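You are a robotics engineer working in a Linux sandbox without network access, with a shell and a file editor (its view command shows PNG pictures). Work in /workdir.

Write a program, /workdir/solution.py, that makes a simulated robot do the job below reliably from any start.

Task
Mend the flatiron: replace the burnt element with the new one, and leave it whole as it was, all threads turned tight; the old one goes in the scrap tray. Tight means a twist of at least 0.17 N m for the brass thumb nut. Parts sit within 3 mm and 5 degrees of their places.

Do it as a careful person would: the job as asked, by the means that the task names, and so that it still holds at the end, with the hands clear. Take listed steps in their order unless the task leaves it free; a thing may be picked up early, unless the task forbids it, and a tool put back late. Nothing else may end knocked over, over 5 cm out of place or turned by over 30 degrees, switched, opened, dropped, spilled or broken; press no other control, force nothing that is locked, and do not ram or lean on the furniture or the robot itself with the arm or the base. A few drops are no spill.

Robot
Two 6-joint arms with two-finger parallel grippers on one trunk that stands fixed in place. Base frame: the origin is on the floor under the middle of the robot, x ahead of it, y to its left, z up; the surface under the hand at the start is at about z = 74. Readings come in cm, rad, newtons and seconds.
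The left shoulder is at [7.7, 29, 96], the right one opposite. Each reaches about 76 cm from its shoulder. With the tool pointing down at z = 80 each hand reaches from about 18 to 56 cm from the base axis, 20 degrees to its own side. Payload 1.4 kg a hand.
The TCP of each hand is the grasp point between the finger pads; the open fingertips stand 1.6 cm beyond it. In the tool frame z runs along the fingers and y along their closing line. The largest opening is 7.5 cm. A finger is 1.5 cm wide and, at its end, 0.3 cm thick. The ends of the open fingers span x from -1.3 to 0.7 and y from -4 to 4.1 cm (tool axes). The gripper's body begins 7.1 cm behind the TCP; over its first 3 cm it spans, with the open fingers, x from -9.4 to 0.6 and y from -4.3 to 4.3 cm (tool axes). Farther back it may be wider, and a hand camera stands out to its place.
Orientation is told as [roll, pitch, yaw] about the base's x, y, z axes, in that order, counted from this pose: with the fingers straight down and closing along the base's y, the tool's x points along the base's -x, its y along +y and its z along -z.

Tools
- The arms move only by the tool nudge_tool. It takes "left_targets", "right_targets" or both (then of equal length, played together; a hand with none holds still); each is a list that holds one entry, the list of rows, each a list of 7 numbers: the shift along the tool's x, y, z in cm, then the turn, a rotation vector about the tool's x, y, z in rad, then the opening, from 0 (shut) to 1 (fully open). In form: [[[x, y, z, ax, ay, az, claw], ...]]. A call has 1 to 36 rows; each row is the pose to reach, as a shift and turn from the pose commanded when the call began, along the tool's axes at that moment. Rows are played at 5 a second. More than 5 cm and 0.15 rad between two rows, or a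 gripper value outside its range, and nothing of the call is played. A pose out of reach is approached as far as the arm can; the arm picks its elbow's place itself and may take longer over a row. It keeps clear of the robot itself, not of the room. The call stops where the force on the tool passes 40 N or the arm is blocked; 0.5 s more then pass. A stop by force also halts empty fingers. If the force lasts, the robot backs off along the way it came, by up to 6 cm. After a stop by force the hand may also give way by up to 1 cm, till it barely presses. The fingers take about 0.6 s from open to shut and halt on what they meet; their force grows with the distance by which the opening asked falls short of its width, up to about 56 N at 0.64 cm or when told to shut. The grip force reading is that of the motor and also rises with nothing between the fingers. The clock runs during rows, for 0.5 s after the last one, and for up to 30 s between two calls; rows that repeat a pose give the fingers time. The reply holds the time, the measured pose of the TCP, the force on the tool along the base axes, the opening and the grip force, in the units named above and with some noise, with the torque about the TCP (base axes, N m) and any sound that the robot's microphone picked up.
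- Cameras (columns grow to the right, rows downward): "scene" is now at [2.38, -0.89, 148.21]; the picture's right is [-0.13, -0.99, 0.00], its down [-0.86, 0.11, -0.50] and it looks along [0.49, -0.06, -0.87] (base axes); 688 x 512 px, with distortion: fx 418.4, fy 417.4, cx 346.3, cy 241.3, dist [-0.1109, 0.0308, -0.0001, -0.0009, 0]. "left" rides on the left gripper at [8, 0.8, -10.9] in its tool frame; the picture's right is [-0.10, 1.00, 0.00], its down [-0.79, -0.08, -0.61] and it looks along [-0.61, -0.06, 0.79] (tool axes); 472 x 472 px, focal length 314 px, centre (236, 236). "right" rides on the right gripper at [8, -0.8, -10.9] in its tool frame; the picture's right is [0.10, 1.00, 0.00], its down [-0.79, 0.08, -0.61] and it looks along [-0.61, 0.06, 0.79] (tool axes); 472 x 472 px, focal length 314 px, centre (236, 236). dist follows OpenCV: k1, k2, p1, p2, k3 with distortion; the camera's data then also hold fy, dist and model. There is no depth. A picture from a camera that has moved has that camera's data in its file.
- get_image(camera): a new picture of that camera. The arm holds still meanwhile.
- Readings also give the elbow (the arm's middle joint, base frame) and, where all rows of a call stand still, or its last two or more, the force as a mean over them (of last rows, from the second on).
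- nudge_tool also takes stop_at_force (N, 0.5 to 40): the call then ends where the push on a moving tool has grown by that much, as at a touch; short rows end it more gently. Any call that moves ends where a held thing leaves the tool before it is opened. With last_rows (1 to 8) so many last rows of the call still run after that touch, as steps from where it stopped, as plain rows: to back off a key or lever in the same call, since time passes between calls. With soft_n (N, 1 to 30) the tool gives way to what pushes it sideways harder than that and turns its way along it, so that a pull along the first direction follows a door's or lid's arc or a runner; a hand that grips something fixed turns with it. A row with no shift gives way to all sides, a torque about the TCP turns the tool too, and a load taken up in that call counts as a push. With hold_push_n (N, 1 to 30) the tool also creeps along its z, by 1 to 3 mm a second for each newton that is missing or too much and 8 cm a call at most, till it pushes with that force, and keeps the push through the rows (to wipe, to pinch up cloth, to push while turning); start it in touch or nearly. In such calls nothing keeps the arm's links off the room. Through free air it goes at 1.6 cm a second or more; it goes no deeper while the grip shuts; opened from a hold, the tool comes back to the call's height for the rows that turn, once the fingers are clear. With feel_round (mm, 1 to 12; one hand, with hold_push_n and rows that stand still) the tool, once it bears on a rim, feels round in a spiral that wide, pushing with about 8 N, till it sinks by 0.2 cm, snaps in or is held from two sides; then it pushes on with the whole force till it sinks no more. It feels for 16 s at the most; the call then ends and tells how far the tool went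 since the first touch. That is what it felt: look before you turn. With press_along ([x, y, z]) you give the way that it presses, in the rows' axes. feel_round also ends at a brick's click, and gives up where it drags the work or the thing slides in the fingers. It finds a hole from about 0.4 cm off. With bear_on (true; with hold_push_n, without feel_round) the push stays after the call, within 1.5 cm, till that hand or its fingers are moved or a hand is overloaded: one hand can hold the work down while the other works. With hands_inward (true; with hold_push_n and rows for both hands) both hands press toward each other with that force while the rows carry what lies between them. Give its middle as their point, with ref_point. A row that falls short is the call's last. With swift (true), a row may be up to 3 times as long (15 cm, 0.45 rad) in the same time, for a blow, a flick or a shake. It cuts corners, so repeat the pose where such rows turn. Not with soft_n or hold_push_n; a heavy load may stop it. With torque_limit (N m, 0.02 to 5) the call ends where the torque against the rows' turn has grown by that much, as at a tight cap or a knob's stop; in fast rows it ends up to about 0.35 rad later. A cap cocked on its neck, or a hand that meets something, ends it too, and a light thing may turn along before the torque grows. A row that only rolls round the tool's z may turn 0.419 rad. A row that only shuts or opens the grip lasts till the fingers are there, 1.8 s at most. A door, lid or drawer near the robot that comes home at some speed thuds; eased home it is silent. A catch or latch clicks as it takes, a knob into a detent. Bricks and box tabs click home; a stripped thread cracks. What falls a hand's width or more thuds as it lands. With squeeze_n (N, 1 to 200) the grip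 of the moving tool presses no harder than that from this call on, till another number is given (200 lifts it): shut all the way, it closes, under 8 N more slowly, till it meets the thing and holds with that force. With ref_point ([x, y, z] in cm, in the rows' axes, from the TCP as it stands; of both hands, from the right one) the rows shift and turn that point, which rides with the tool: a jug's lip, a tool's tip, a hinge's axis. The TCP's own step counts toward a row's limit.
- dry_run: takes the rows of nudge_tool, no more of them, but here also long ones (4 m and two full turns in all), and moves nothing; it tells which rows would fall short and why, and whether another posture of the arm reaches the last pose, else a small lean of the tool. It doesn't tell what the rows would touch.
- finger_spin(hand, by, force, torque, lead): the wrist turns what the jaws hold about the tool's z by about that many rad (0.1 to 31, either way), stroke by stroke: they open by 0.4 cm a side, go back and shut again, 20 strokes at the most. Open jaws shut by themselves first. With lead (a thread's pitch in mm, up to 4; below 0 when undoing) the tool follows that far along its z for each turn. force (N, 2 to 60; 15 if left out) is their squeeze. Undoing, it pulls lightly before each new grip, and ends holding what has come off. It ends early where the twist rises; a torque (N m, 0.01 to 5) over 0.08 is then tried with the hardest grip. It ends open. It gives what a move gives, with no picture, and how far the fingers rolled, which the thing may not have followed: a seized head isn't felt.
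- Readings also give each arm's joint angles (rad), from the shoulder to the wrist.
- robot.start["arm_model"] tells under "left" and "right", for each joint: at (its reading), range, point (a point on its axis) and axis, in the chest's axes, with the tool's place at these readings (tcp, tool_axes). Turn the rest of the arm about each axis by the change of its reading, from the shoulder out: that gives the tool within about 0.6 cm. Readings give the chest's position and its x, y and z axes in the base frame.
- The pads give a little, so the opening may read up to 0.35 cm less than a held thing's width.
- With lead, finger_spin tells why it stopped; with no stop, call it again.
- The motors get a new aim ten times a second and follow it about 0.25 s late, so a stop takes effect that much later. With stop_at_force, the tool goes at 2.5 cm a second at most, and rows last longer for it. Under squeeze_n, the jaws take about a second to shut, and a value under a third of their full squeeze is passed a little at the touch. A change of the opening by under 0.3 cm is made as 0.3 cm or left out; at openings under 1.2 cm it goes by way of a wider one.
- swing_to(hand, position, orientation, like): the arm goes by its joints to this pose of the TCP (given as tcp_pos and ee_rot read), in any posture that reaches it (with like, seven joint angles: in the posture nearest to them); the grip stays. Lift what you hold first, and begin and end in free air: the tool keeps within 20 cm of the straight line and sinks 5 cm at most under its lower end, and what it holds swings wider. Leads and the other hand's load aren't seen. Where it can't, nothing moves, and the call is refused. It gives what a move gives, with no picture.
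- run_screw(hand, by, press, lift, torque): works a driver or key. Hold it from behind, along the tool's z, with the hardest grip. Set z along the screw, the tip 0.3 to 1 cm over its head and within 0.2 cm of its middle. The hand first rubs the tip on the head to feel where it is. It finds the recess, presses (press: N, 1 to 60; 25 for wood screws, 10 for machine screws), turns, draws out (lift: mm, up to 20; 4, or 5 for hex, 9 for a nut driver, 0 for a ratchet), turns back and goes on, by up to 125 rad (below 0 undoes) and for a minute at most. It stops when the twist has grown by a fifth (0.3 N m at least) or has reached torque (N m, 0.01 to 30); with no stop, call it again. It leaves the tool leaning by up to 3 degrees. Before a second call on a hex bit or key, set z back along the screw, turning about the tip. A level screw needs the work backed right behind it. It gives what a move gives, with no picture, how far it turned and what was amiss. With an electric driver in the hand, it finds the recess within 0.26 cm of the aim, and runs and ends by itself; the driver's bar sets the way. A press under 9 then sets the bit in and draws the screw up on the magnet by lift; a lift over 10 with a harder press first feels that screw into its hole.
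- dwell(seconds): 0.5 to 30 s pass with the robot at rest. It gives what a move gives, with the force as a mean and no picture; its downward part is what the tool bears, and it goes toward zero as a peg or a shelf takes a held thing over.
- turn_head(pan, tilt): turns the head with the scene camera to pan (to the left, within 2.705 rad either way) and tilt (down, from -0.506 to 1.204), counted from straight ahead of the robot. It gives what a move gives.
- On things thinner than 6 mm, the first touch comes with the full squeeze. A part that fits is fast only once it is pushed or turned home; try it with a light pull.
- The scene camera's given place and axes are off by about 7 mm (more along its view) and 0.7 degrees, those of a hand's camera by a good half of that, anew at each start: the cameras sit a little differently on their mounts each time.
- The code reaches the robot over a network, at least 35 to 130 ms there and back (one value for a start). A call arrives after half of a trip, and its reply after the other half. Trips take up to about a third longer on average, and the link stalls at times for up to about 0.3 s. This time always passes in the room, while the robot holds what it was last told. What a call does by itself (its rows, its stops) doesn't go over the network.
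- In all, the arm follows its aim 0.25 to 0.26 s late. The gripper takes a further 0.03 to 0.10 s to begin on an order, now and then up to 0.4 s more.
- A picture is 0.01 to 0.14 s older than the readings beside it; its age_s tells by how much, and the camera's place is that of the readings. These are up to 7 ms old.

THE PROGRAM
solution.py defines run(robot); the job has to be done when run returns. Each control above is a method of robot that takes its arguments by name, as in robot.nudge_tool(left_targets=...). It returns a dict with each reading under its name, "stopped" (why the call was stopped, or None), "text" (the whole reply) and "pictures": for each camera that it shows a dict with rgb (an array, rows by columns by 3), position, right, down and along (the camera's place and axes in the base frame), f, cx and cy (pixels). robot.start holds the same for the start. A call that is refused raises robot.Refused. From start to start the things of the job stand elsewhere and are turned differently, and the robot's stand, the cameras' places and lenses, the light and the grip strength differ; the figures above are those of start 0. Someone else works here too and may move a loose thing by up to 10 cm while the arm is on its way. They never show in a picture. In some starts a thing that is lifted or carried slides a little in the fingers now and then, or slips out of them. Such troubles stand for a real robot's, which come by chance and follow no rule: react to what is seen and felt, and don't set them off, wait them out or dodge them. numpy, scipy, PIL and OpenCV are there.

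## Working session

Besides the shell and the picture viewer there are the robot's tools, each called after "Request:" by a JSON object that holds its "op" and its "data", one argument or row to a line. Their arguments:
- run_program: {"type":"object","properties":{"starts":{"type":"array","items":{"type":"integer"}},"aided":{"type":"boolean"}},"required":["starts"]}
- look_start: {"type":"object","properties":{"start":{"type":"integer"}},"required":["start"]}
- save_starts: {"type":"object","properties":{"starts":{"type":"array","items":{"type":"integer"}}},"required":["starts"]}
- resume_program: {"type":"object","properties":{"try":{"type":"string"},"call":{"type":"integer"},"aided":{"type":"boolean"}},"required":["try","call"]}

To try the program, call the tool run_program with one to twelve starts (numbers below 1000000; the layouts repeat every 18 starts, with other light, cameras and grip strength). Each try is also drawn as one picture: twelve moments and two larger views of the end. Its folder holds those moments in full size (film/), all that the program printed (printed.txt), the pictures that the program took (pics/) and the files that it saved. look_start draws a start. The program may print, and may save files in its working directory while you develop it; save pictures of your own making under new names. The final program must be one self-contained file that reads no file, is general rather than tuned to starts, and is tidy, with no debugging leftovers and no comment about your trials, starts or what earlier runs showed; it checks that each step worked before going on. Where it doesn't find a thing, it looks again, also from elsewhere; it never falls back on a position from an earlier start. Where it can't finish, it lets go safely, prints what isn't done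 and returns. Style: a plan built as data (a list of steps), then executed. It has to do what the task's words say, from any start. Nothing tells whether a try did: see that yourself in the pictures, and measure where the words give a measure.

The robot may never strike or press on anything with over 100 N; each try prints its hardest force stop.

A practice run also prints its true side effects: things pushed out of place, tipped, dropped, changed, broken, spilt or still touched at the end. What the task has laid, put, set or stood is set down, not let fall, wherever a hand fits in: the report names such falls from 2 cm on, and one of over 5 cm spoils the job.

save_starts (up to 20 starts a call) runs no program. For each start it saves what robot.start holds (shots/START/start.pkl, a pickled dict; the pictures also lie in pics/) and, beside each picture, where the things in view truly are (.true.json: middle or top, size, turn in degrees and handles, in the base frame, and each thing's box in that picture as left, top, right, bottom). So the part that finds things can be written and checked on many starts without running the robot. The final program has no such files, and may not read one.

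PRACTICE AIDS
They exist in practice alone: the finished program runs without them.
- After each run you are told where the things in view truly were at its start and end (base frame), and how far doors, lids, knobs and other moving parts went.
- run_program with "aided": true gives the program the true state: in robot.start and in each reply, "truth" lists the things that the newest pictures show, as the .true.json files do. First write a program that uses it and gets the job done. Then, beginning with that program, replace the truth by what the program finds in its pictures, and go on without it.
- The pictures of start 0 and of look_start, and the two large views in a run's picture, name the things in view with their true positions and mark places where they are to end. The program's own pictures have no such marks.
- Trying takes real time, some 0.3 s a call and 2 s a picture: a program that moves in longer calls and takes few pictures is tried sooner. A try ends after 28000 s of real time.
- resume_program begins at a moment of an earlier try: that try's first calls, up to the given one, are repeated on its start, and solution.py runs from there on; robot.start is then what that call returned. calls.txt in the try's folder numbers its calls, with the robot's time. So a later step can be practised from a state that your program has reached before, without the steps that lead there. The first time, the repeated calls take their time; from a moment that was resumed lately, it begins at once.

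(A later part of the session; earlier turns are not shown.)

```bash
cd /workdir; cat dev/src/80_plan.py
```

```text
# ------------------------------------------------------------------------------------- steps

def iron_off(bench, place):
    """How far the iron's heel or tip is from a place."""
    ends = flat([-8, 8])
    return apart(bench.places["soleplate"] @ ends, place @ ends).max()


def bring_iron(bench):
    if iron_off(bench, bench.spots["soleplate"]) > 1:
        carry(bench, "soleplate", bench.spots["soleplate"])
        locate(bench, bench.right, "soleplate")


def take_off(bench, name):
    arm = bench.right
    if bench.root(name) == "plate" != name:
        return
    if not bench.on_iron(name, bench.pose_of(name)):
        return lay_aside(bench, name)
    if name in NUTS:
        unscrew(bench, name)
    else:
        picture = take(bench, arm, name, HOLDS[name][0])
        if name == "plate" and "burnt element" in bench.carrier:
            bench.attach("burnt element", "plate" if element_clings(arm, picture) else "soleplate")
    set_down(bench, arm, raised(spot_for(bench, name), 0.3 * (bench.carrier.get("burnt element") == name)))


def pry_apart(bench):
    """The burnt element may be baked onto the plate: spread the fingers between them."""
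    arm = bench.right
    if bench.carrier.get("burnt element") != "plate":
        return
    if hold_ease(bench, arm, "plate", WEDGE, bench.places["plate"]) < -0.1:
        lay_aside(bench, "plate")
    reach_for(bench, arm, "plate", WEDGE)
    for gap in np.linspace(4, WEDGE.width, 5):
        arm.set_fingers(gap)
    parted = arm.gap > WEDGE.width - 0.5
    arm.set_fingers(WEDGE.width - 1)
    arm.glide(over(bench, "plate", arm.pose), 0.6)
    if not parted:
        raise Trouble("the burnt element doesn't come off the plate")
    bench.detach("burnt element")
    for name, shift in PRIED.items():
        bench.places[name] = bench.places[name] @ shift


def put_on(bench, name):
    arm = bench.right
    if name in bench.carrier:
        return
    if bench.on_iron(name, bench.places[name]):
        take_off(bench, name)
    seat, parts = thread_on(bench, name), bench.members(name)
    lower(arm, seat, seat[:3, 2], 0.35)
    bench.attach(name)
    let_go(bench, arm)
    pictures = [arm.snapshot()]
    iron_seen = recognise(bench, "soleplate", pictures, 1.5, 0.12)
    for part in parts:
        if not (iron_seen and sits(bench, part, pictures)):
            bench.detach(part)
            bench.lost = arm, part
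            raise Trouble(f"the {part} doesn't sit right")


def screw_on(bench, name):
    arm = bench.right
    if name in bench.carrier:
        reach_for(bench, arm, name, nut_hold(bench, name, SWEEP))
    else:
        thread_on(bench, name)
        bench.attach(name, height=THREAD)
        arm.held, arm.load = None, 0.
    while turns_out(bench, name) > 0.2:
        to_go = 2 * np.pi * (turns_out(bench, name) - 0.12)
        stroke(bench, name, max(wrist_turn(bench, name) - to_go, -SWEEP), 12)
        wind_back(bench, name, SWEEP)
    for _ in range(6):
        if turn_tight(bench, name):
            arm.set_fingers(NUT_HOLDS[0].opening)
            return arm.glide(over(bench, name, arm.pose), 0.6)
        wind_back(bench, name, SWEEP)
    raise Trouble(f"the {name} doesn't get tight")


def scrap(bench):
    def beds():
        return level(bench.places["tray"], bench.places["tray"][2, 3]) @ flat(yaw=[0, np.pi]) @ flat(0.2, z=TRAY_FLOOR)

    here, *ends = grip_eases(bench, "burnt element", np.array([bench.places["burnt element"], *beds()])).T
    merit = ends + 0.5 * np.minimum(ends, here).clip(0)
    bed, best = np.unravel_index(merit.argmax(), merit.shape)
    arm = grips(bench, "burnt element")[best][0]
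    locate(bench, arm, "tray")
    if apart(bench.places["burnt element"], bench.places["tray"]) > 2:
        carry(bench, "burnt element", beds()[bed])
        locate(bench, arm, "tray")
    if apart(bench.places["burnt element"], bench.places["tray"]) > 2:
        raise Trouble("the burnt element isn't in the tray")


def return_iron(bench):
    if iron_off(bench, bench.home) > 2.5:
        carry(bench, "soleplate", bench.home)


def inspect(bench):
    pictures = views(bench, bench.right, "soleplate", 2, 1.5)
    if not recognise(bench, "soleplate", pictures, 4, 0.2, UNSURE):
        bench.lost = bench.right, "soleplate"
        raise Trouble("the iron isn't where it was")
    for name in ("cover", "knob", "handle", "front nut", "rear nut"):
        if not sits(bench, name, pictures):
            raise Trouble(f"the {name} doesn't sit right")


# -------------------------------------------------------------------------------------- plan

PLAN = [
    ("clear the head's view", clear_view),
    ("find the things", find_things),
    ("calibrate the arms", calibrate_arms),
    ("measure the things", measure_things),
    ("share out the board", arrange),
    ("bring the iron within reach", bring_iron),
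    ("undo the front nut", take_off, "front nut"),
    ("undo the rear nut", take_off, "rear nut"),
    ("take off the handle", take_off, "handle"),
    ("take off the knob", take_off, "knob"),
    ("take off the cover", take_off, "cover"),
    ("take off the plate", take_off, "plate"),
    ("take off the burnt element", take_off, "burnt element"),
    ("put on the new element", put_on, "new element"),
    ("free the plate", pry_apart),
    ("put on the plate", put_on, "plate"),
    ("put on the thermostat", put_on, "thermostat"),
    ("put on the cover", put_on, "cover"),
    ("put on the knob", put_on, "knob"),
    ("put on the handle", put_on, "handle"),
    ("tighten the front nut", screw_on, "front nut"),
    ("tighten the rear nut", screw_on, "rear nut"),
    ("scrap the burnt element", scrap),
    ("put the iron back", return_iron),
    ("inspect the iron", inspect),
    ("draw the hands back", withdraw),
]
ATTEMPTS = 8


def note_slip(bench, arm):
    """The held thing has slipped out. If it is the plate, the thermostat may have stayed in the fingers."""
    name, hold = arm.held, HOLDS["thermostat"][0]
    bench.places[name], bench.lost = level(arm.pose @ arm.grasp, FLOOR), (arm, name)
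    arm.held, arm.load = None, 0.
    if bench.carrier.get("thermostat") == name == "plate" and abs(arm.gap - hold.width) < 0.5:
        bench.detach("thermostat")
        arm.held, arm.hold, arm.grasp, arm.origin = "thermostat", hold, arm.grasp @ raised(IN_PLATE, -0.7), None
        find_lost(bench, arm, name)
        bench.lost = None


def free_hand(bench, arm):
    """Put back whatever a hand still holds."""
    if arm.held:
        arm.follow([arm.aim] * 2)
        if abs(arm.gap - arm.hold.width) > 0.5:
            note_slip(bench, arm)
    if arm.held:
        if bench.on_iron(arm.held, arm.pose @ arm.grasp):
            arm.glide(raised(arm.pose, max(depth_on_studs(bench, arm) + 2.2, 0)), 0.6)
        place, arm.origin = arm.origin, None
        set_down(bench, arm, spot_for(bench, arm.held) if place is None else place)
    if arm.opening == 0:
        arm.set_fingers(arm.gap + 1.3)


def recover(bench):
    """After a mishap, free the hands, draw them back and find what is lost."""
    for arm in bench.arms:
        free_hand(bench, arm)
    withdraw(bench)
    for arm in bench.arms:
        arm.reset_aim()
    while bench.lost:
        arm, name = bench.lost
        find_lost(bench, arm, name)
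        bench.lost = None
        if bench.carrier.get("thermostat") == name and pocket_empty(bench, arm):
            bench.detach("thermostat")
            bench.lost = arm, "thermostat"
        if name == "thermostat" and name in bench.places:
            lay_aside(bench, name)


def give_up(bench):
    for arm in bench.arms:
        free_hand(bench, arm)
    withdraw(bench)


def carry_out(bench, title, action, *arguments):
    for attempt in range(ATTEMPTS):
        try:
            if attempt and action is not give_up:
                recover(bench)
            action(bench, *arguments)
            return True
        except Exception as trouble:
            print(f"Couldn't {title}: {trouble}.")
    return False


def run(robot):
    bench = Bench(robot)
    for number, step in enumerate(PLAN):
        if not carry_out(bench, *step):
            carry_out(bench, "let go safely", give_up)
            print("Not done: " + "; ".join(title for title, *_ in PLAN[number:]) + ".")
            return
    print("The iron is mended.")
```

```bash
cd /workdir; cat dev/src/70_handling.py
```

```text
# ---------------------------------------------------------------------------------- handling

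ALL_ROUND = flat(yaw=np.arange(24) * np.pi / 12)


def over(bench, name, tool):
    """A tool pose raised, along the pads, till the fingers are clear of the thing that a part belongs to."""
    root = bench.root(name)
    top = bench.places[root][2, 3] + BULK[root][-1].top
    return pose(max(top + 3.6 - tool[2, 3], 4.5) * unit(vec(0, 0, 1) - tool[2, 1] * tool[:3, 1])) @ tool


def look_down_on(bench, arm, name, tool):
    """See where a loose thing is from just above a tool pose, which is given in the thing's frame."""
    expected = bench.places[name]
    travel(bench, arm, over(bench, name, expected @ tool))
    if not glance(bench, arm, name):
        locate(bench, arm, name)
        if apart(bench.places[name], expected) > 2:
            raise Trouble(f"the {name} has been moved")
        travel(bench, arm, over(bench, name, bench.places[name] @ tool))


def reach_for(bench, arm, name, hold):
    """Set the open fingers round a part, after a last look."""
    root, arm.opening = bench.root(name), hold.opening
    look_down_on(bench, arm, root, inverse(bench.places[root]) @ bench.pose_of(name) @ hold.tool)
    tool = bench.pose_of(name) @ hold.tool
    arm.glide(over(bench, name, tool), 0.35)
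    arm.glide(tool)


def grip(bench, arm, name, hold, squeeze):
    """Shut the fingers on a part; if their tips catch something wider beneath it, try a little higher."""
    for _ in range(3):
        arm.set_fingers(0, squeeze)
        excess = arm.gap - hold.width
        if abs(excess) < 0.4:
            return
        arm.set_fingers(hold.opening)
        if excess < 0:
            break
        arm.glide(raised(arm.pose, 0.3), 0.1)
    bench.lost = arm, name
    raise Trouble(f"the fingers missed the {name}")


def lift(bench, arm, name, hold):
    """Raise a gripped part off the board or off the studs."""
    bench.detach(name)
    on_iron = bench.on_iron(name, bench.places[name])
    rise, arm.origin = (ENTRY[name] + 2.2, None) if on_iron else (3., bench.places[name])
    arm.held, arm.hold, arm.grasp = name, hold, inverse(arm.pose) @ bench.places[name]
    arm.grasp = flat(y=-point(arm.grasp, *hold.spot)[1]) @ arm.grasp
    goal, weight = raised(arm.pose, rise), bench.weight(name)
    arm.follow([raised(arm.pose, 0.3)] * int(1 + weight / 2), load=weight)
    arm.glide(goal, 0.6)


def take(bench, arm, name, hold):
    reach_for(bench, arm, name, hold)
    grip(bench, arm, name, hold, 200 if name == "soleplate" else 45)
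    lift(bench, arm, name, hold)
    return check_grasp(bench, arm)


def lower(arm, place, axis, slack):
    """Bring the held thing down along an axis till it stands, within `slack` of the height of a place."""
    def height():
        return axis @ point(arm.pose @ arm.grasp - place, *arm.hold.spot)

    stalls = 0
    while height() > -slack - 0.5 and stalls < 8:
        before = height()
        drop = 0.7 if stalls else np.clip(before - 0.2, 0.7, 1.6)
        arm.steer(pose((before - drop) * axis) @ place @ inverse(arm.grasp), pace=0.6)
        if before - height() > 0.3 * drop and arm.pressure < 0.95:
            stalls = 0
        elif height() < slack:
            return
        else:
            stalls += 1
            arm.jiggle(0.3 + 0.06 * stalls, stalls)
    raise Trouble(f"the {arm.held} doesn't come to rest in its place")


def let_go(bench, arm):
    """Open the fingers without dragging the thing or wedging them between the studs, and rise clear."""
    name = arm.held
    arm.follow([arm.pose] * int(1 + arm.load / 2), load=0.)
    if name not in bench.carrier:
        bench.places[name] = arm.pose @ arm.grasp
    arm.held = None
    arm.set_fingers(arm.hold.opening)
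    if arm.gap < arm.opening - 0.25:
        arm.set_fingers((arm.gap + arm.hold.width) / 2)
    arm.glide(over(bench, name, arm.pose), 0.6)


def set_down(bench, arm, place):
    travel(bench, arm, raised(place @ inverse(arm.grasp), 3.))
    check_grasp(bench, arm)
    lower(arm, place, vec(0, 0, 1), 1.2)
    let_go(bench, arm)


def move(bench, name, place):
    """Bring a loose thing to a place with one grip, and see that it is there."""
    ends = np.array([bench.places[name], place])
    ease = grip_eases(bench, name, ends).min(1)
    arm, hold = grips(bench, name)[np.argmax(ease + bench.random.normal(0, 0.05, len(ease)))]
    if hold_ease(bench, arm, name, hold, ends).min() < -1.5:
        raise Trouble(f"no hand can move the {name}")
    bench.failed_grips[name, arm, hold.yaw] += 1
    take(bench, arm, name, hold)
    set_down(bench, arm, place)
    if name in NUTS or not glance(bench, arm, name):
        locate(bench, arm, name)
    if apart(bench.places[name], place) > 1.5 or tilt_of(bench.places[name]) > tilt_of(place) + 0.35:
        raise Trouble(f"the {name} isn't as it was put")
    bench.failed_grips.clear()


def carry(bench, name, goal, lie=np.eye(4)):
    """Bring a loose thing to a goal; if no grip serves both ends, it stops at a free spot in this `lie`."""
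    if name in NUTS and upright(bench.places[name]):
        alike = bench.places[name] @ ALL_ROUND
        bench.places[name] = alike[move_eases(bench, name, [goal], alike).argmax()]
    direct = move_eases(bench, name, [bench.places[name]], goal[None]).max()
    if direct < 0.3:
        stops = free_spots(bench, name) @ lie
        ease = move_eases(bench, name, [bench.places[name], goal], stops)
        if ease.min(0).max() > direct + 0.1:
            move(bench, name, stops[np.argmax(ease.min(0) + 0.05 * ease.max(0) - 0.005 * apart(stops, goal))])
    move(bench, name, goal)


def tumble_of(bench, name):
    return min(TUMBLES[name], key=lambda tilt: abs(tilt - tilt_of(bench.places[name])))


def pull_clear(bench, name):
    """If a tumbled part lies in a tight place, grip it whichever way there is room for the hand and draw it out."""
    ground = bench.places[name] @ inverse(lie_of(name, tumble_of(bench, name)))
    alike = level(ground, ground[2, 3]) @ ALL_ROUND
    ease = grip_eases(bench, name, alike)
    if grip_eases(bench, name, bench.places[name][None]).max() > min(ease.max() - 0.2, 0.3):
        return
    best, turn = np.unravel_index(ease.argmax(), ease.shape)
    (arm, hold), start = grips(bench, name)[best], alike[turn]
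    height = max(start[2, 3] - FLOOR, 0)
    ends = raised(start @ ALL_ROUND @ flat(5 + height) @ inverse(ALL_ROUND), -height)
    room = np.minimum(bench.support(name, ends), clearance(apply(ends, footprint(name)), bench.obstacles(name)))
    end = ends[np.argmax(room + hold_ease(bench, arm, name, hold, ends))]
    arm.opening, bench.lost = hold.opening + 0.8, (arm, name)
    travel(bench, arm, over(bench, name, start @ hold.tool))
    arm.glide(start @ hold.tool)
    arm.set_fingers(0, 8)
    for rise in (height + 0.1, 0.1):
        arm.glide(raised(end @ hold.tool, rise), 0.3)
    arm.set_fingers(hold.opening + 0.8)
    bench.places[name] = end
    locate(bench, arm, name)
    bench.lost = None


def lay_aside(bench, name):
    """Bring a loose part to its spot. One that has tumbled is first turned upright, from one lie to the next."""
    if name in SMALL and not upright(bench.places[name]):
        pull_clear(bench, name)
    while name in SMALL and not upright(bench.places[name]):
        tilt, spots = tumble_of(bench, name), free_spots(bench, name)
        now, then = lie_of(name, tilt), lie_of(name, TUMBLES[name][tilt])
        ease = np.minimum(grip_eases(bench, name, spots @ now), grip_eases(bench, name, spots @ then)).max(0)
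        carry(bench, name, spots[np.argmax(ease - 0.02 * apart(spots, spot_for(bench, name)))] @ then, now)
        if tumble_of(bench, name) == tilt:
            raise Trouble(f"the {name} has fallen back")
    carry(bench, name, spot_for(bench, name))


def depth_on_studs(bench, arm):
    """How far the held part has gone down past the tips of the studs, the shaft's tip or the pocket's rim."""
    part = inverse(bench.places["soleplate"] @ SEATS[arm.held]) @ arm.pose @ arm.grasp
    return ENTRY[arm.held] - max(point(part, x)[2] for x in ([0] if arm.held in SMALL else STUDS))


def sight_shaft(seat, picture):
    """The knob's seat as the tip of the shaft shows it, for the thermostat has play."""
    tip = [Prism(disc(0, 0, 0.3), ENTRY["knob"], ENTRY["knob"])]
    trials = [fit(tip, seat, [picture], [0.3, 0.3, 1e-3, 1e-4, 1e-4, 1e-4], (2, 2, 1.5, 1.5), seat @ flat(x, y))
              for x, y in itertools.product((0, -0.12, 0.12), repeat=2)]
    shifts = [point(inverse(seat) @ T) for T, share, in_view in trials if share * in_view > 0.7]
    return seat @ pose(np.median(shifts, axis=0)) if shifts else seat


def hover_over_seat(bench, arm):
    """Bring the held part over its seat, and give that. A narrow part leaves the camera a view of the iron."""
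    name = arm.held
    height = ENTRY[name] + 1.5 * arm.hold.width if name in SMALL else STUD_TOP + 2.5 - SEATS[name][2, 3]
    travel(bench, arm, bench.places["soleplate"] @ raised(SEATS[name], height) @ inverse(arm.grasp))
    picture = check_grasp(bench, arm)
    for prism in SHAPES[name]:
        picture.blank(apply(picture.tool @ arm.grasp, prism.corners()))
    if name in NARROW and not recognise(bench, "soleplate", [picture], 1.5, 0.12):
        bench.lost = arm, "soleplate"
        raise Trouble("the iron isn't where it was")
    seat = bench.places["soleplate"] @ SEATS[name]
    return sight_shaft(seat, picture) if name == "knob" else seat


def touch_tips(arm, seat, height):
    """Bring the held part down on the tips from a height above them; gives the aim for the way back."""
    target = seat @ flat(z=ENTRY[arm.held]) @ inverse(arm.grasp)
    arm.glide(raised(target, height), 0.09)
    hover = raised(arm.aim, 0.4)
    arm.steer(raised(target, -0.9), pace=0.35)
    return hover


def feel_tip(bench, arm, seat):
    """Rest a held part just beside its way in. That tells how deep it lies in the fingers."""
    hover = touch_tips(arm, pose(0.48 * arm.pose[:3, 1]) @ seat, 0.7)
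    arm.grasp = flat(z=-depth_on_studs(bench, arm)) @ arm.grasp
    arm.follow(line(arm.aim, hover, 1.))
    check_grasp(bench, arm)


def dab(bench, arm, seat):
    """Try to start the held part over a seat; tells where it came down and whether it went on."""
    hover = touch_tips(arm, seat, 0.4)
    check_grasp(bench, arm)
    landing = arm.pose @ arm.grasp
    if depth_on_studs(bench, arm) < 0.45:
        arm.jiggle(0.3, bench.random.uniform(0, np.pi), 2)
        check_grasp(bench, arm)
    if depth_on_studs(bench, arm) > 0.45:
        return arm.pose @ arm.grasp, True
    arm.follow(line(arm.aim, hover, 1.))
    check_grasp(bench, arm)
    return landing, False


def catch_chance(misses):
    return 0.85 * np.exp(-(np.linalg.norm(misses, axis=-1) / 0.15) ** 4)


def thread_on(bench, name):
    """Fetch a part and dab it on the tips, each time where it is likeliest to go on; gives its seat as felt."""
    arm, hold, place = bench.right, HOLDS[name][0], bench.places[name]
    if not upright(place) or hold_ease(bench, arm, name, hold, place) < -0.1:
        lay_aside(bench, name)
    if name not in NARROW:
        look_down_on(bench, arm, "soleplate", SEATS[name] @ hold.tool)
    take(bench, arm, name, hold)
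    offsets = np.array(list(itertools.product(np.linspace(-0.4, 0.4, 21), repeat=2)))
    odds, drift = np.exp(-(offsets ** 2).sum(1) / 0.02), np.zeros(2)
    for _ in range(4 if name in NARROW else 2):
        seat, odds = hover_over_seat(bench, arm), np.sqrt(odds)
        if name in ("thermostat", *NUTS):
            feel_tip(bench, arm, seat)
        for _ in range(5):
            best = offsets[np.argmax(catch_chance(offsets[:, None] - offsets) @ odds)]
            landing, went_on = dab(bench, arm, seat @ flat(*best - drift))
            landed = point(inverse(seat) @ landing)[:2]
            if went_on:
                return seat @ flat(*landed)
            odds *= 1 - catch_chance(offsets - landed)
            drift += 0.5 * (landed - best)
    raise Trouble(f"the {name} doesn't go on")


# -------------------------------------------------------------------------------------- nuts

SWEEP, TIGHT, WRIST_SPRING = 1.7, 0.33, 7.2


def nut_hold(bench, name, turn):
    """The hold on a nut with the wrist turned so far from its middle."""
    nut = bench.pose_of(name)
    heading = np.arctan2(*(nut[:3, 3] - bench.right.base[:3, 3])[1::-1])
    return NUT_HOLDS[0]._replace(yaw=heading + turn - yaw_of(nut))


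def wrist_turn(bench, name):
    return wrap(yaw_of(bench.right.aim) - yaw_of(bench.pose_of(name) @ nut_hold(bench, name, 0).tool))


def turn_wrist(bench, name, end):
    start = wrist_turn(bench, name)
    first, *aims = (bench.pose_of(name) @ nut_hold(bench, name, turn).tool
                    for turn in np.linspace(start, end, int(abs(end - start) / 0.35) + 2))
    bench.right.follow(line(bench.right.aim, first, 2.)[:-1] + aims, swift=True)


def turns_out(bench, name):
    return (bench.seats[name] - SEATS[name])[2, 3] / PITCH


def stroke(bench, name, end, squeeze):
    """Grip a nut and turn it as far as the wrist goes."""
    grip(bench, bench.right, name, NUT_HOLDS[0], squeeze)
    turns = turns_out(bench, name) + 0.99 * (end - wrist_turn(bench, name)) / (2 * np.pi)
    bench.seats[name] = raised(SEATS[name], np.clip(PITCH * turns, 0, THREAD))
    turn_wrist(bench, name, end)


def wind_back(bench, name, end):
    """Let a nut go, turn the wrist back, and see whether the iron has shifted."""
    arm = bench.right
    arm.set_fingers(NUT_HOLDS[0].opening)
    turn_wrist(bench, name, end)
    place, share, _ = fit(bench.shape("soleplate"), bench.places["soleplate"], [arm.photograph()],
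                          [0.1, 0.1, 1e-3, 1e-4, 1e-4, 0.02], (12, 8, 6, 4, 3, 2))
    if share > 0.5:
        bench.places["soleplate"] = place


def comes_away(arm):
    """Try a gripped nut with a light pull."""
    start = arm.pose
    for _ in range(2):
        arm.follow(line(arm.aim, raised(arm.aim, 0.7), 0.4))
        if arm.pressure < -0.9:
            break
    return arm.pose[2, 3] - start[2, 3] > 0.7


def unscrew(bench, name):
    arm = bench.right
    reach_for(bench, arm, name, nut_hold(bench, name, -SWEEP))
    for _ in range(20):
        stroke(bench, name, SWEEP, 25)
        if turns_out(bench, name) > THREAD / PITCH - 0.01 and comes_away(arm):
            bench.seats[name] = inverse(bench.places["soleplate"]) @ arm.pose @ inverse(NUT_HOLDS[0].tool)
            return lift(bench, arm, name, NUT_HOLDS[0])
        wind_back(bench, name, -SWEEP)
    raise Trouble(f"the {name} doesn't come off")


def turn_tight(bench, name):
    """Bear on a nut, so that the iron stays, and turn it in small steps; tells whether it got tight."""
    arm = bench.right
    grip(bench, arm, name, NUT_HOLDS[0], 200)
    arm.follow(line(arm.aim, raised(arm.pose, -1.3), 0.7))
    twists = [0., 0.]
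    while np.mean(twists[-2:]) < TIGHT and wrist_turn(bench, name) > -SWEEP:
        step = np.clip(0.5 * (TIGHT + 0.03 - max(twists[-2:])), 0.03, 0.13)
        arm.follow([stepped(arm.aim, vec(0, 0, 0, 0, 0, -step))])
        twists.append((arm.twist + WRIST_SPRING * step_between(arm.aim, arm.pose)[5]) / 2)
    arm.follow(line(arm.aim, arm.pose, 0.7))
    return np.mean(twists[-2:]) >= TIGHT
```

```bash
cd /workdir; cat dev/src/60_looking.py
```

```text
# ----------------------------------------------------------------------------------- looking

LYING, STANDING, UNSURE = ([1, 1, z, tilt, tilt, 0.1] for z, tilt in ((0.02, 0.001), (0.05, 0.002), (0.7, 0.02)))


def sightings(bench, arm, target, margin=2.5):
    """Random tool poses in free air from which a hand's camera sees a point."""
    count, draw = 4000, bench.random.uniform
    heading = np.arctan2(*(target - arm.base[:3, 3])[1::-1])
    tools = (flat(yaw=heading + draw(-1.7, 1.7, count))
             @ pose(turn=draw([-0.5, -0.7, 0], [0.5, 0.2, 0], (count, 3))) @ downward(0, 0, 0))
    sights = apply(arm.mount, draw([-0.3, -0.6, 1], [0.3, -0.1, 1], (count, 3)) * draw(17, 48, (count, 1)))
    tools[:, :3, 3] = target - np.einsum("nab,nb->na", tools[:, :3, :3], sights)
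    tools = tools[(arm.leeway(tools) > 1) & (tools[:, 2, 3] < 108)]
    hull = arm.hull(tools)
    tools = tools[np.minimum(clearance(hull, bench.obstacles()), hull[..., 2].min(-1) - FLOOR) > margin]
    if not len(tools):
        raise Trouble(f"the {arm.name} camera has no view")
    return tools


def landmarks(shape):
    edges = contour(shape, vec(0, 0, 40))[0]
    return edges[::1 + len(edges) // 60]


def views(bench, arm, name, count, radius):
    """Pictures from different sides that show the most of a thing and of a rim round it, but no other nut."""
    edges = apply(bench.places[name], landmarks(bench.shape(name)))
    middle = edges.mean(0)
    points = edges + radius * unit((edges - middle) * [1, 1, 0])
    tools = sightings(bench, arm, middle)
    eyes = point(tools @ arm.mount)
    frame = arm.develop(bench.robot.start["pictures"][arm.name])
    merit = (frame.shows(apply(frame.tool @ inverse(tools), points)).mean(1)
             - 0.5 * hidden(bench.obstacles(name), eyes, middle)
             - 0.012 * np.linalg.norm(eyes - middle, axis=1) + 0.5 * unit(eyes - middle)[:, 2])
    pictures = []
    for _ in range(count):
        best = np.argmax(merit - 0.08 * np.abs(arm.joints(tools) - arm.joints(arm.aim)).max(1))
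        merit += 0.025 * np.minimum(np.linalg.norm((eyes - eyes[best])[:, :2], axis=1), 12)
        travel(bench, arm, tools[best])
        pictures.append(arm.snapshot())
    for picture, nut in itertools.product(pictures, NUTS):
        if nut in bench.places and nut != name:
            picture.blank(apply(bench.places[nut], np.vstack([prism.corners() for prism in NUT])))
    return pictures


def overview(bench):
    """A picture of the head's camera with the hands out of the way."""
    withdraw(bench)
    picture = Picture(bench.robot.get_image(camera="scene")["pictures"]["scene"])
    picture.eye = bench.levelling @ picture.given @ bench.scene_error
    return picture


def look_alike(bench, name, place):
    """Whether what is seen at a place is another part, or a drawing in the leaflet."""
    others = [bench.places[other] for other in (*SEATS, "soleplate") if other in bench.places and other != name]
    drawn = name in SEATS and point(inverse(bench.places["board"]) @ place)[1] > 17
    return drawn or any(apart(place, other) < 2 for other in others)


def recognise(bench, name, pictures, radius, turn, spread=STANDING, guess=None):
    """Seek a loose thing round its last place, and note where it is; tells whether it was found."""
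    shape, guess = bench.shape(name), bench.places[name] if guess is None else guess
    if name in ROUND:
        turn, spread = 0, [*LYING[:5], 1e-4]
    lean, trials = inverse(level(guess, guess[2, 3])) @ guess, []
    clearest = max(pictures, key=lambda picture: picture.shows(apply(guess, landmarks(shape))).mean())
    candidates = search(shape, guess, clearest, radius, turn)
    for score, T in [*candidates, (candidates[-1][0], guess @ inverse(lean))]:
        T, share, in_view = fit(shape, T @ lean, [clearest], spread)
        merit = (score / max(in_view, 0.4) + share * min(in_view / 0.25, 1)) / 2
        trials.append((0 if radius > 5 and look_alike(bench, name, T) else merit, T))
    merit, T = max(trials, key=lambda trial: trial[0])
    T, share, _ = fit(shape, T, pictures, spread)
    found = min(merit, share) > (0.35 if name == "board" else 0.5)
    if found:
        bench.places[name] = T
    return found


def vote(shape, guess, pictures, spread):
    """Fit a shape to all pictures at once; each then tells by itself how well that pose suits it."""
    T = fit(shape, guess, pictures, spread, (16, 12, 8, 6, 4, 3, 2))[0]
    shares, in_view = np.transpose([fit(shape, T, [picture], np.repeat([0.15, 0.01], 3), (6, 4, 3, 2))[1:]
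                                    for picture in pictures])
    return shares @ in_view / max(in_view.sum(), len(pictures) / 2), T


def recognise_fallen(bench, name, pictures, radius, enough=0.62):
    """Seek a part however it lies, first on the board and then at the heights of the other things."""
    shape, trials = bench.shape(name), []
    if name in SMALL:
        lies, spread = [lie_of(name, tilt) for tilt in TUMBLES[name]], np.repeat([0.3, 0.01], 3)
    else:
        lies, spread = [lie_of(name, *lean) for lean in LEANS], np.repeat([1, 0.15], 3)
    for ground in FLOOR + np.arange(6):
        found = []
        for lie, picture in itertools.product(lies, pictures):
            turn = np.pi if name in SMALL and abs(lie[2, 2]) < 0.99 else 0 if name in ROUND else np.pi / 4
            found += [(score, T @ lie) for score, T
                      in search(shape, level(bench.places[name], ground), picture, radius, turn, lie)[:2]]
        for _, guess in sorted(found, key=lambda entry: -entry[0])[:12]:
            share, T = vote(shape, guess, pictures, spread)
            trials.append((share - 0.2 * look_alike(bench, name, T), T))
        share, T = max(trials, key=lambda trial: trial[0])
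        if share > 0.75:
            break
    if share > enough:
        bench.places[name] = T
    return share > enough


def glance(bench, arm, name):
    """Look for an upright, loose thing from where the hand is."""
    return upright(bench.places[name]) and recognise(bench, name, [arm.snapshot()], 1.5, 0.12)


def locate(bench, arm, name):
    """Find a loose thing from close by; if it is gone, seek it with the head's camera and from afar."""
    def from_near():
        if name in SMALL:
            return recognise_fallen(bench, name, views(bench, arm, name, 3, 2.5), 5)
        pictures = views(bench, arm, name, 2, 1.5)
        may_lean = name in SEATS and (bench.lost or tilt_of(last) > 0.05)
        return (may_lean and recognise_fallen(bench, name, pictures, 8)
                or recognise(bench, name, pictures, 4, 0.2, UNSURE))

    def from_head():
        return recognise(bench, name, [overview(bench)], 42, np.pi, LYING, lying @ flat(*point(inverse(lying) @ board)))

    def from_afar():
        bench.places[name] = lying
        pictures = views(bench, arm, name, 3, 12)
        if name in SMALL:
            return recognise_fallen(bench, name, pictures, 14, 0.4)
        return any(recognise(bench, name, [picture], 14, np.pi) for picture in pictures)

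    board, last, lying = bench.places["board"], bench.places[name], level(bench.places[name], FLOOR)
    if not (from_near() or from_head() and from_near() or from_afar() and from_near()):
        bench.places[name] = last
        raise Trouble(f"the {name} is not to be seen")


def check_grasp(bench, arm):
    """See how the held thing lies in the fingers."""
    if abs(arm.gap - arm.hold.width) > 0.5:
        raise Trouble(f"the {arm.held} has slipped")
    shape, picture = bench.shape(arm.held), arm.photograph()
    if arm.held in SMALL:
        spread, reaches, turns = [0.3, 0.3, 0.03, 0.007, 0.007, 1e-4], (12, 8, 6, 4, 3, 2, 2), [0]
    else:
        spread, reaches, turns = [0.3, 0.3, 0.1, 0.007, 0.007, 0.03], (8, 6, 4, 3, 2, 2), [0, -0.06, 0.06]
    trials = []
    for x, z, turn in itertools.product((0, -0.4, 0.4), (0, 0.4, 0.8), turns):
        guess = arm.pose @ pose((x, 0, z + 1), (0, turn, 0)) @ pose((0, 0, -1)) @ arm.grasp
        T, share, _ = fit(shape, guess, [picture], spread, reaches)
        edge_on = arm.held not in ROUND and point(inverse(T) @ picture.eye)[2] < 1.5
        trials.append((0 if edge_on else share - 0.1 * bool(trials), T))
        if trials[-1][0] > 0.78:
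            break
    share, T = max(trials, key=lambda trial: trial[0])
    if share > 0.4:
        arm.grasp = inverse(arm.pose) @ T
    return picture


def sits(bench, name, pictures):
    """Whether pictures show a part in its seat."""
    place, seat = bench.places["soleplate"], bench.on_root(name)
    spread = [0.3, 0.3, 0.3] + [1e-4 if name in SMALL else 0.02] * 3
    T, share, _ = fit(bench.shape("soleplate", name), place, pictures, spread)
    off = step_between(place @ seat, T @ seat)
    return share > 0.55 and np.linalg.norm(off[:3]) < 0.4 and np.linalg.norm(off[3:]) < 0.08


def element_clings(arm, picture):
    """Whether the terminal block of the burnt element shows at the heel of the held plate."""
    block = [prism.moved(UNDER_PLATE) for prism in SHAPES["burnt element"][1:4]]
    return fit(block, picture.tool @ arm.grasp, [picture], [0.2, 0.2, 0.1, 0.01, 0.01, 0.02])[1] > 0.5


def shade_share(name, place, pictures):
    """How much of a part's top at this place has the part's shade in the pictures."""
    top = SHAPES[name][0]
    return np.mean([shade_map(picture.sample(picture.project(apply(place, top.face()))), top.shade,
                              picture.brightness()) for picture in pictures])


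def pocket_empty(bench, arm):
    """Whether the thermostat has jumped out of the plate."""
    return shade_share("thermostat", bench.pose_of("thermostat"), views(bench, arm, bench.root("plate"), 2, 1.5)) < 0.2


def find_lost(bench, arm, name):
    """A part that is lost over the studs may be in or on its seat; else it lies on the board."""
    lying = bench.pose_of(name)
    if bench.on_iron(name, lying, 3):
        pictures = views(bench, arm, "soleplate", 2, 1.5)
        bench.attach(name, height=np.clip((bench.seats[name] - SEATS[name])[2, 3], 0, THREAD))
        if (recognise(bench, "soleplate", pictures, 4, 0.2) and sits(bench, name, pictures)
                and shade_share(name, bench.pose_of(name), pictures) > 0.4):
            return
        bench.detach(name)
        if name == "knob" and shade_share(name, raised(bench.pose_of(name), 0.4), pictures) > 0.6:
            return
        bench.places[name] = lying
    locate(bench, arm, name)


# ------------------------------------------------------------------------------------ survey

def seek(bench, name, picture, guess, radius, turn):
    """Find a thing in an overview; if that fails, move the head and the hands for the next one."""
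    if not recognise(bench, name, [picture], radius, turn, LYING, guess):
        pan, tilt = bench.robot.start["head pan, tilt"] + bench.random.uniform(-0.15, 0.15, 2)
        bench.robot.turn_head(pan=float(pan), tilt=float(tilt))
        for arm in bench.arms:
            arm.rest[2, 3] = REST_HEIGHT + bench.random.uniform(0, 4)
            arm.swing([arm.rest])
        raise Trouble(f"the {name} is not to be seen")
    return level(bench.places[name], FLOOR)


def find_things(bench):
    """Find the board roughly, then what lies on it, then the edges of the board that bears all that."""
    picture, ahead = overview(bench), flat(42, -10, FLOOR, -np.pi / 2)
    board = seek(bench, "board", picture, ahead, 30, np.pi / 2)
    things = [seek(bench, name, picture, raised(ahead, height), 48, turn) for name, height, turn
              in (("soleplate", 0, np.pi), ("tray", 0, np.pi / 2), ("new element", STICK_HEIGHT, np.pi))]
    bench.places["sticks"] = things[-1]
    picture.blank(SHOULDER_PLATE)
    first, _, last = np.sort(point(inverse(board) @ things)[:, 0])
    slack = max(32 - (last - first) / 2, 4)
    bench.places["board"] = seek(bench, "board", picture, board @ flat((first + last) / 2), slack, 0.1)


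def clear_view(bench):
    for arm in bench.arms:
        arm.reset_aim()
        arm.swing([arm.rest])


def tour(bench, arm, count=12):
    """Pictures of the leaflet and the iron from postures that differ as much as they can."""
    tools = sightings(bench, arm, point(bench.places["board"], 0, 12, 2), 7)
    tools = tools[arm.hull(tools)[..., 2].min(1) > FLOOR + STUD_TOP + 4.5]
    joints, chosen, pictures, slips = arm.joints(tools), [0], [], []
    while len(chosen) < count:
        chosen.append(np.linalg.norm((joints[:, None] - joints[chosen]) / joints.std(0), axis=2).min(1).argmax())
    while chosen:
        chosen.sort(key=lambda k: -np.abs(joints[k] - arm.joints(arm.aim)).max())
        arm.swing([tools[chosen.pop()]])
        pictures.append(arm.snapshot())
        slips.append(step_between(np.eye(4), inverse(arm.reading) @ pictures[-1].given @ inverse(arm.given_mount)))
    arm.swing([arm.rest])
    usual = pose(*np.median(slips, axis=0).reshape(2, 3))
    arm.given_mount = usual @ arm.given_mount
    for picture in pictures:
        picture.tool = picture.tool @ inverse(usual)
    return pictures


def calibrate_arms(bench):
    scene, pictures = overview(bench), {arm: tour(bench, arm) for arm in bench.arms}
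    for arm in bench.arms:
        arm.mount = mount_from_fingers(arm, pictures[arm])
    bench.scene_error = calibrate(scene, pictures)


def measure_things(bench):
    """The iron stands level on the board, so it tells how the calibrated frame has to be set straight."""
    locate(bench, bench.right, "soleplate")
    bench.home = level(bench.places["soleplate"], FLOOR)
    shift = bench.home @ inverse(bench.places["soleplate"])
    bench.levelling = shift @ bench.levelling
    for arm in bench.arms:
        arm.shift(shift)
    find_things(bench)
    bench.places["soleplate"] = bench.home
    locate(bench, bench.right, "new element")
```

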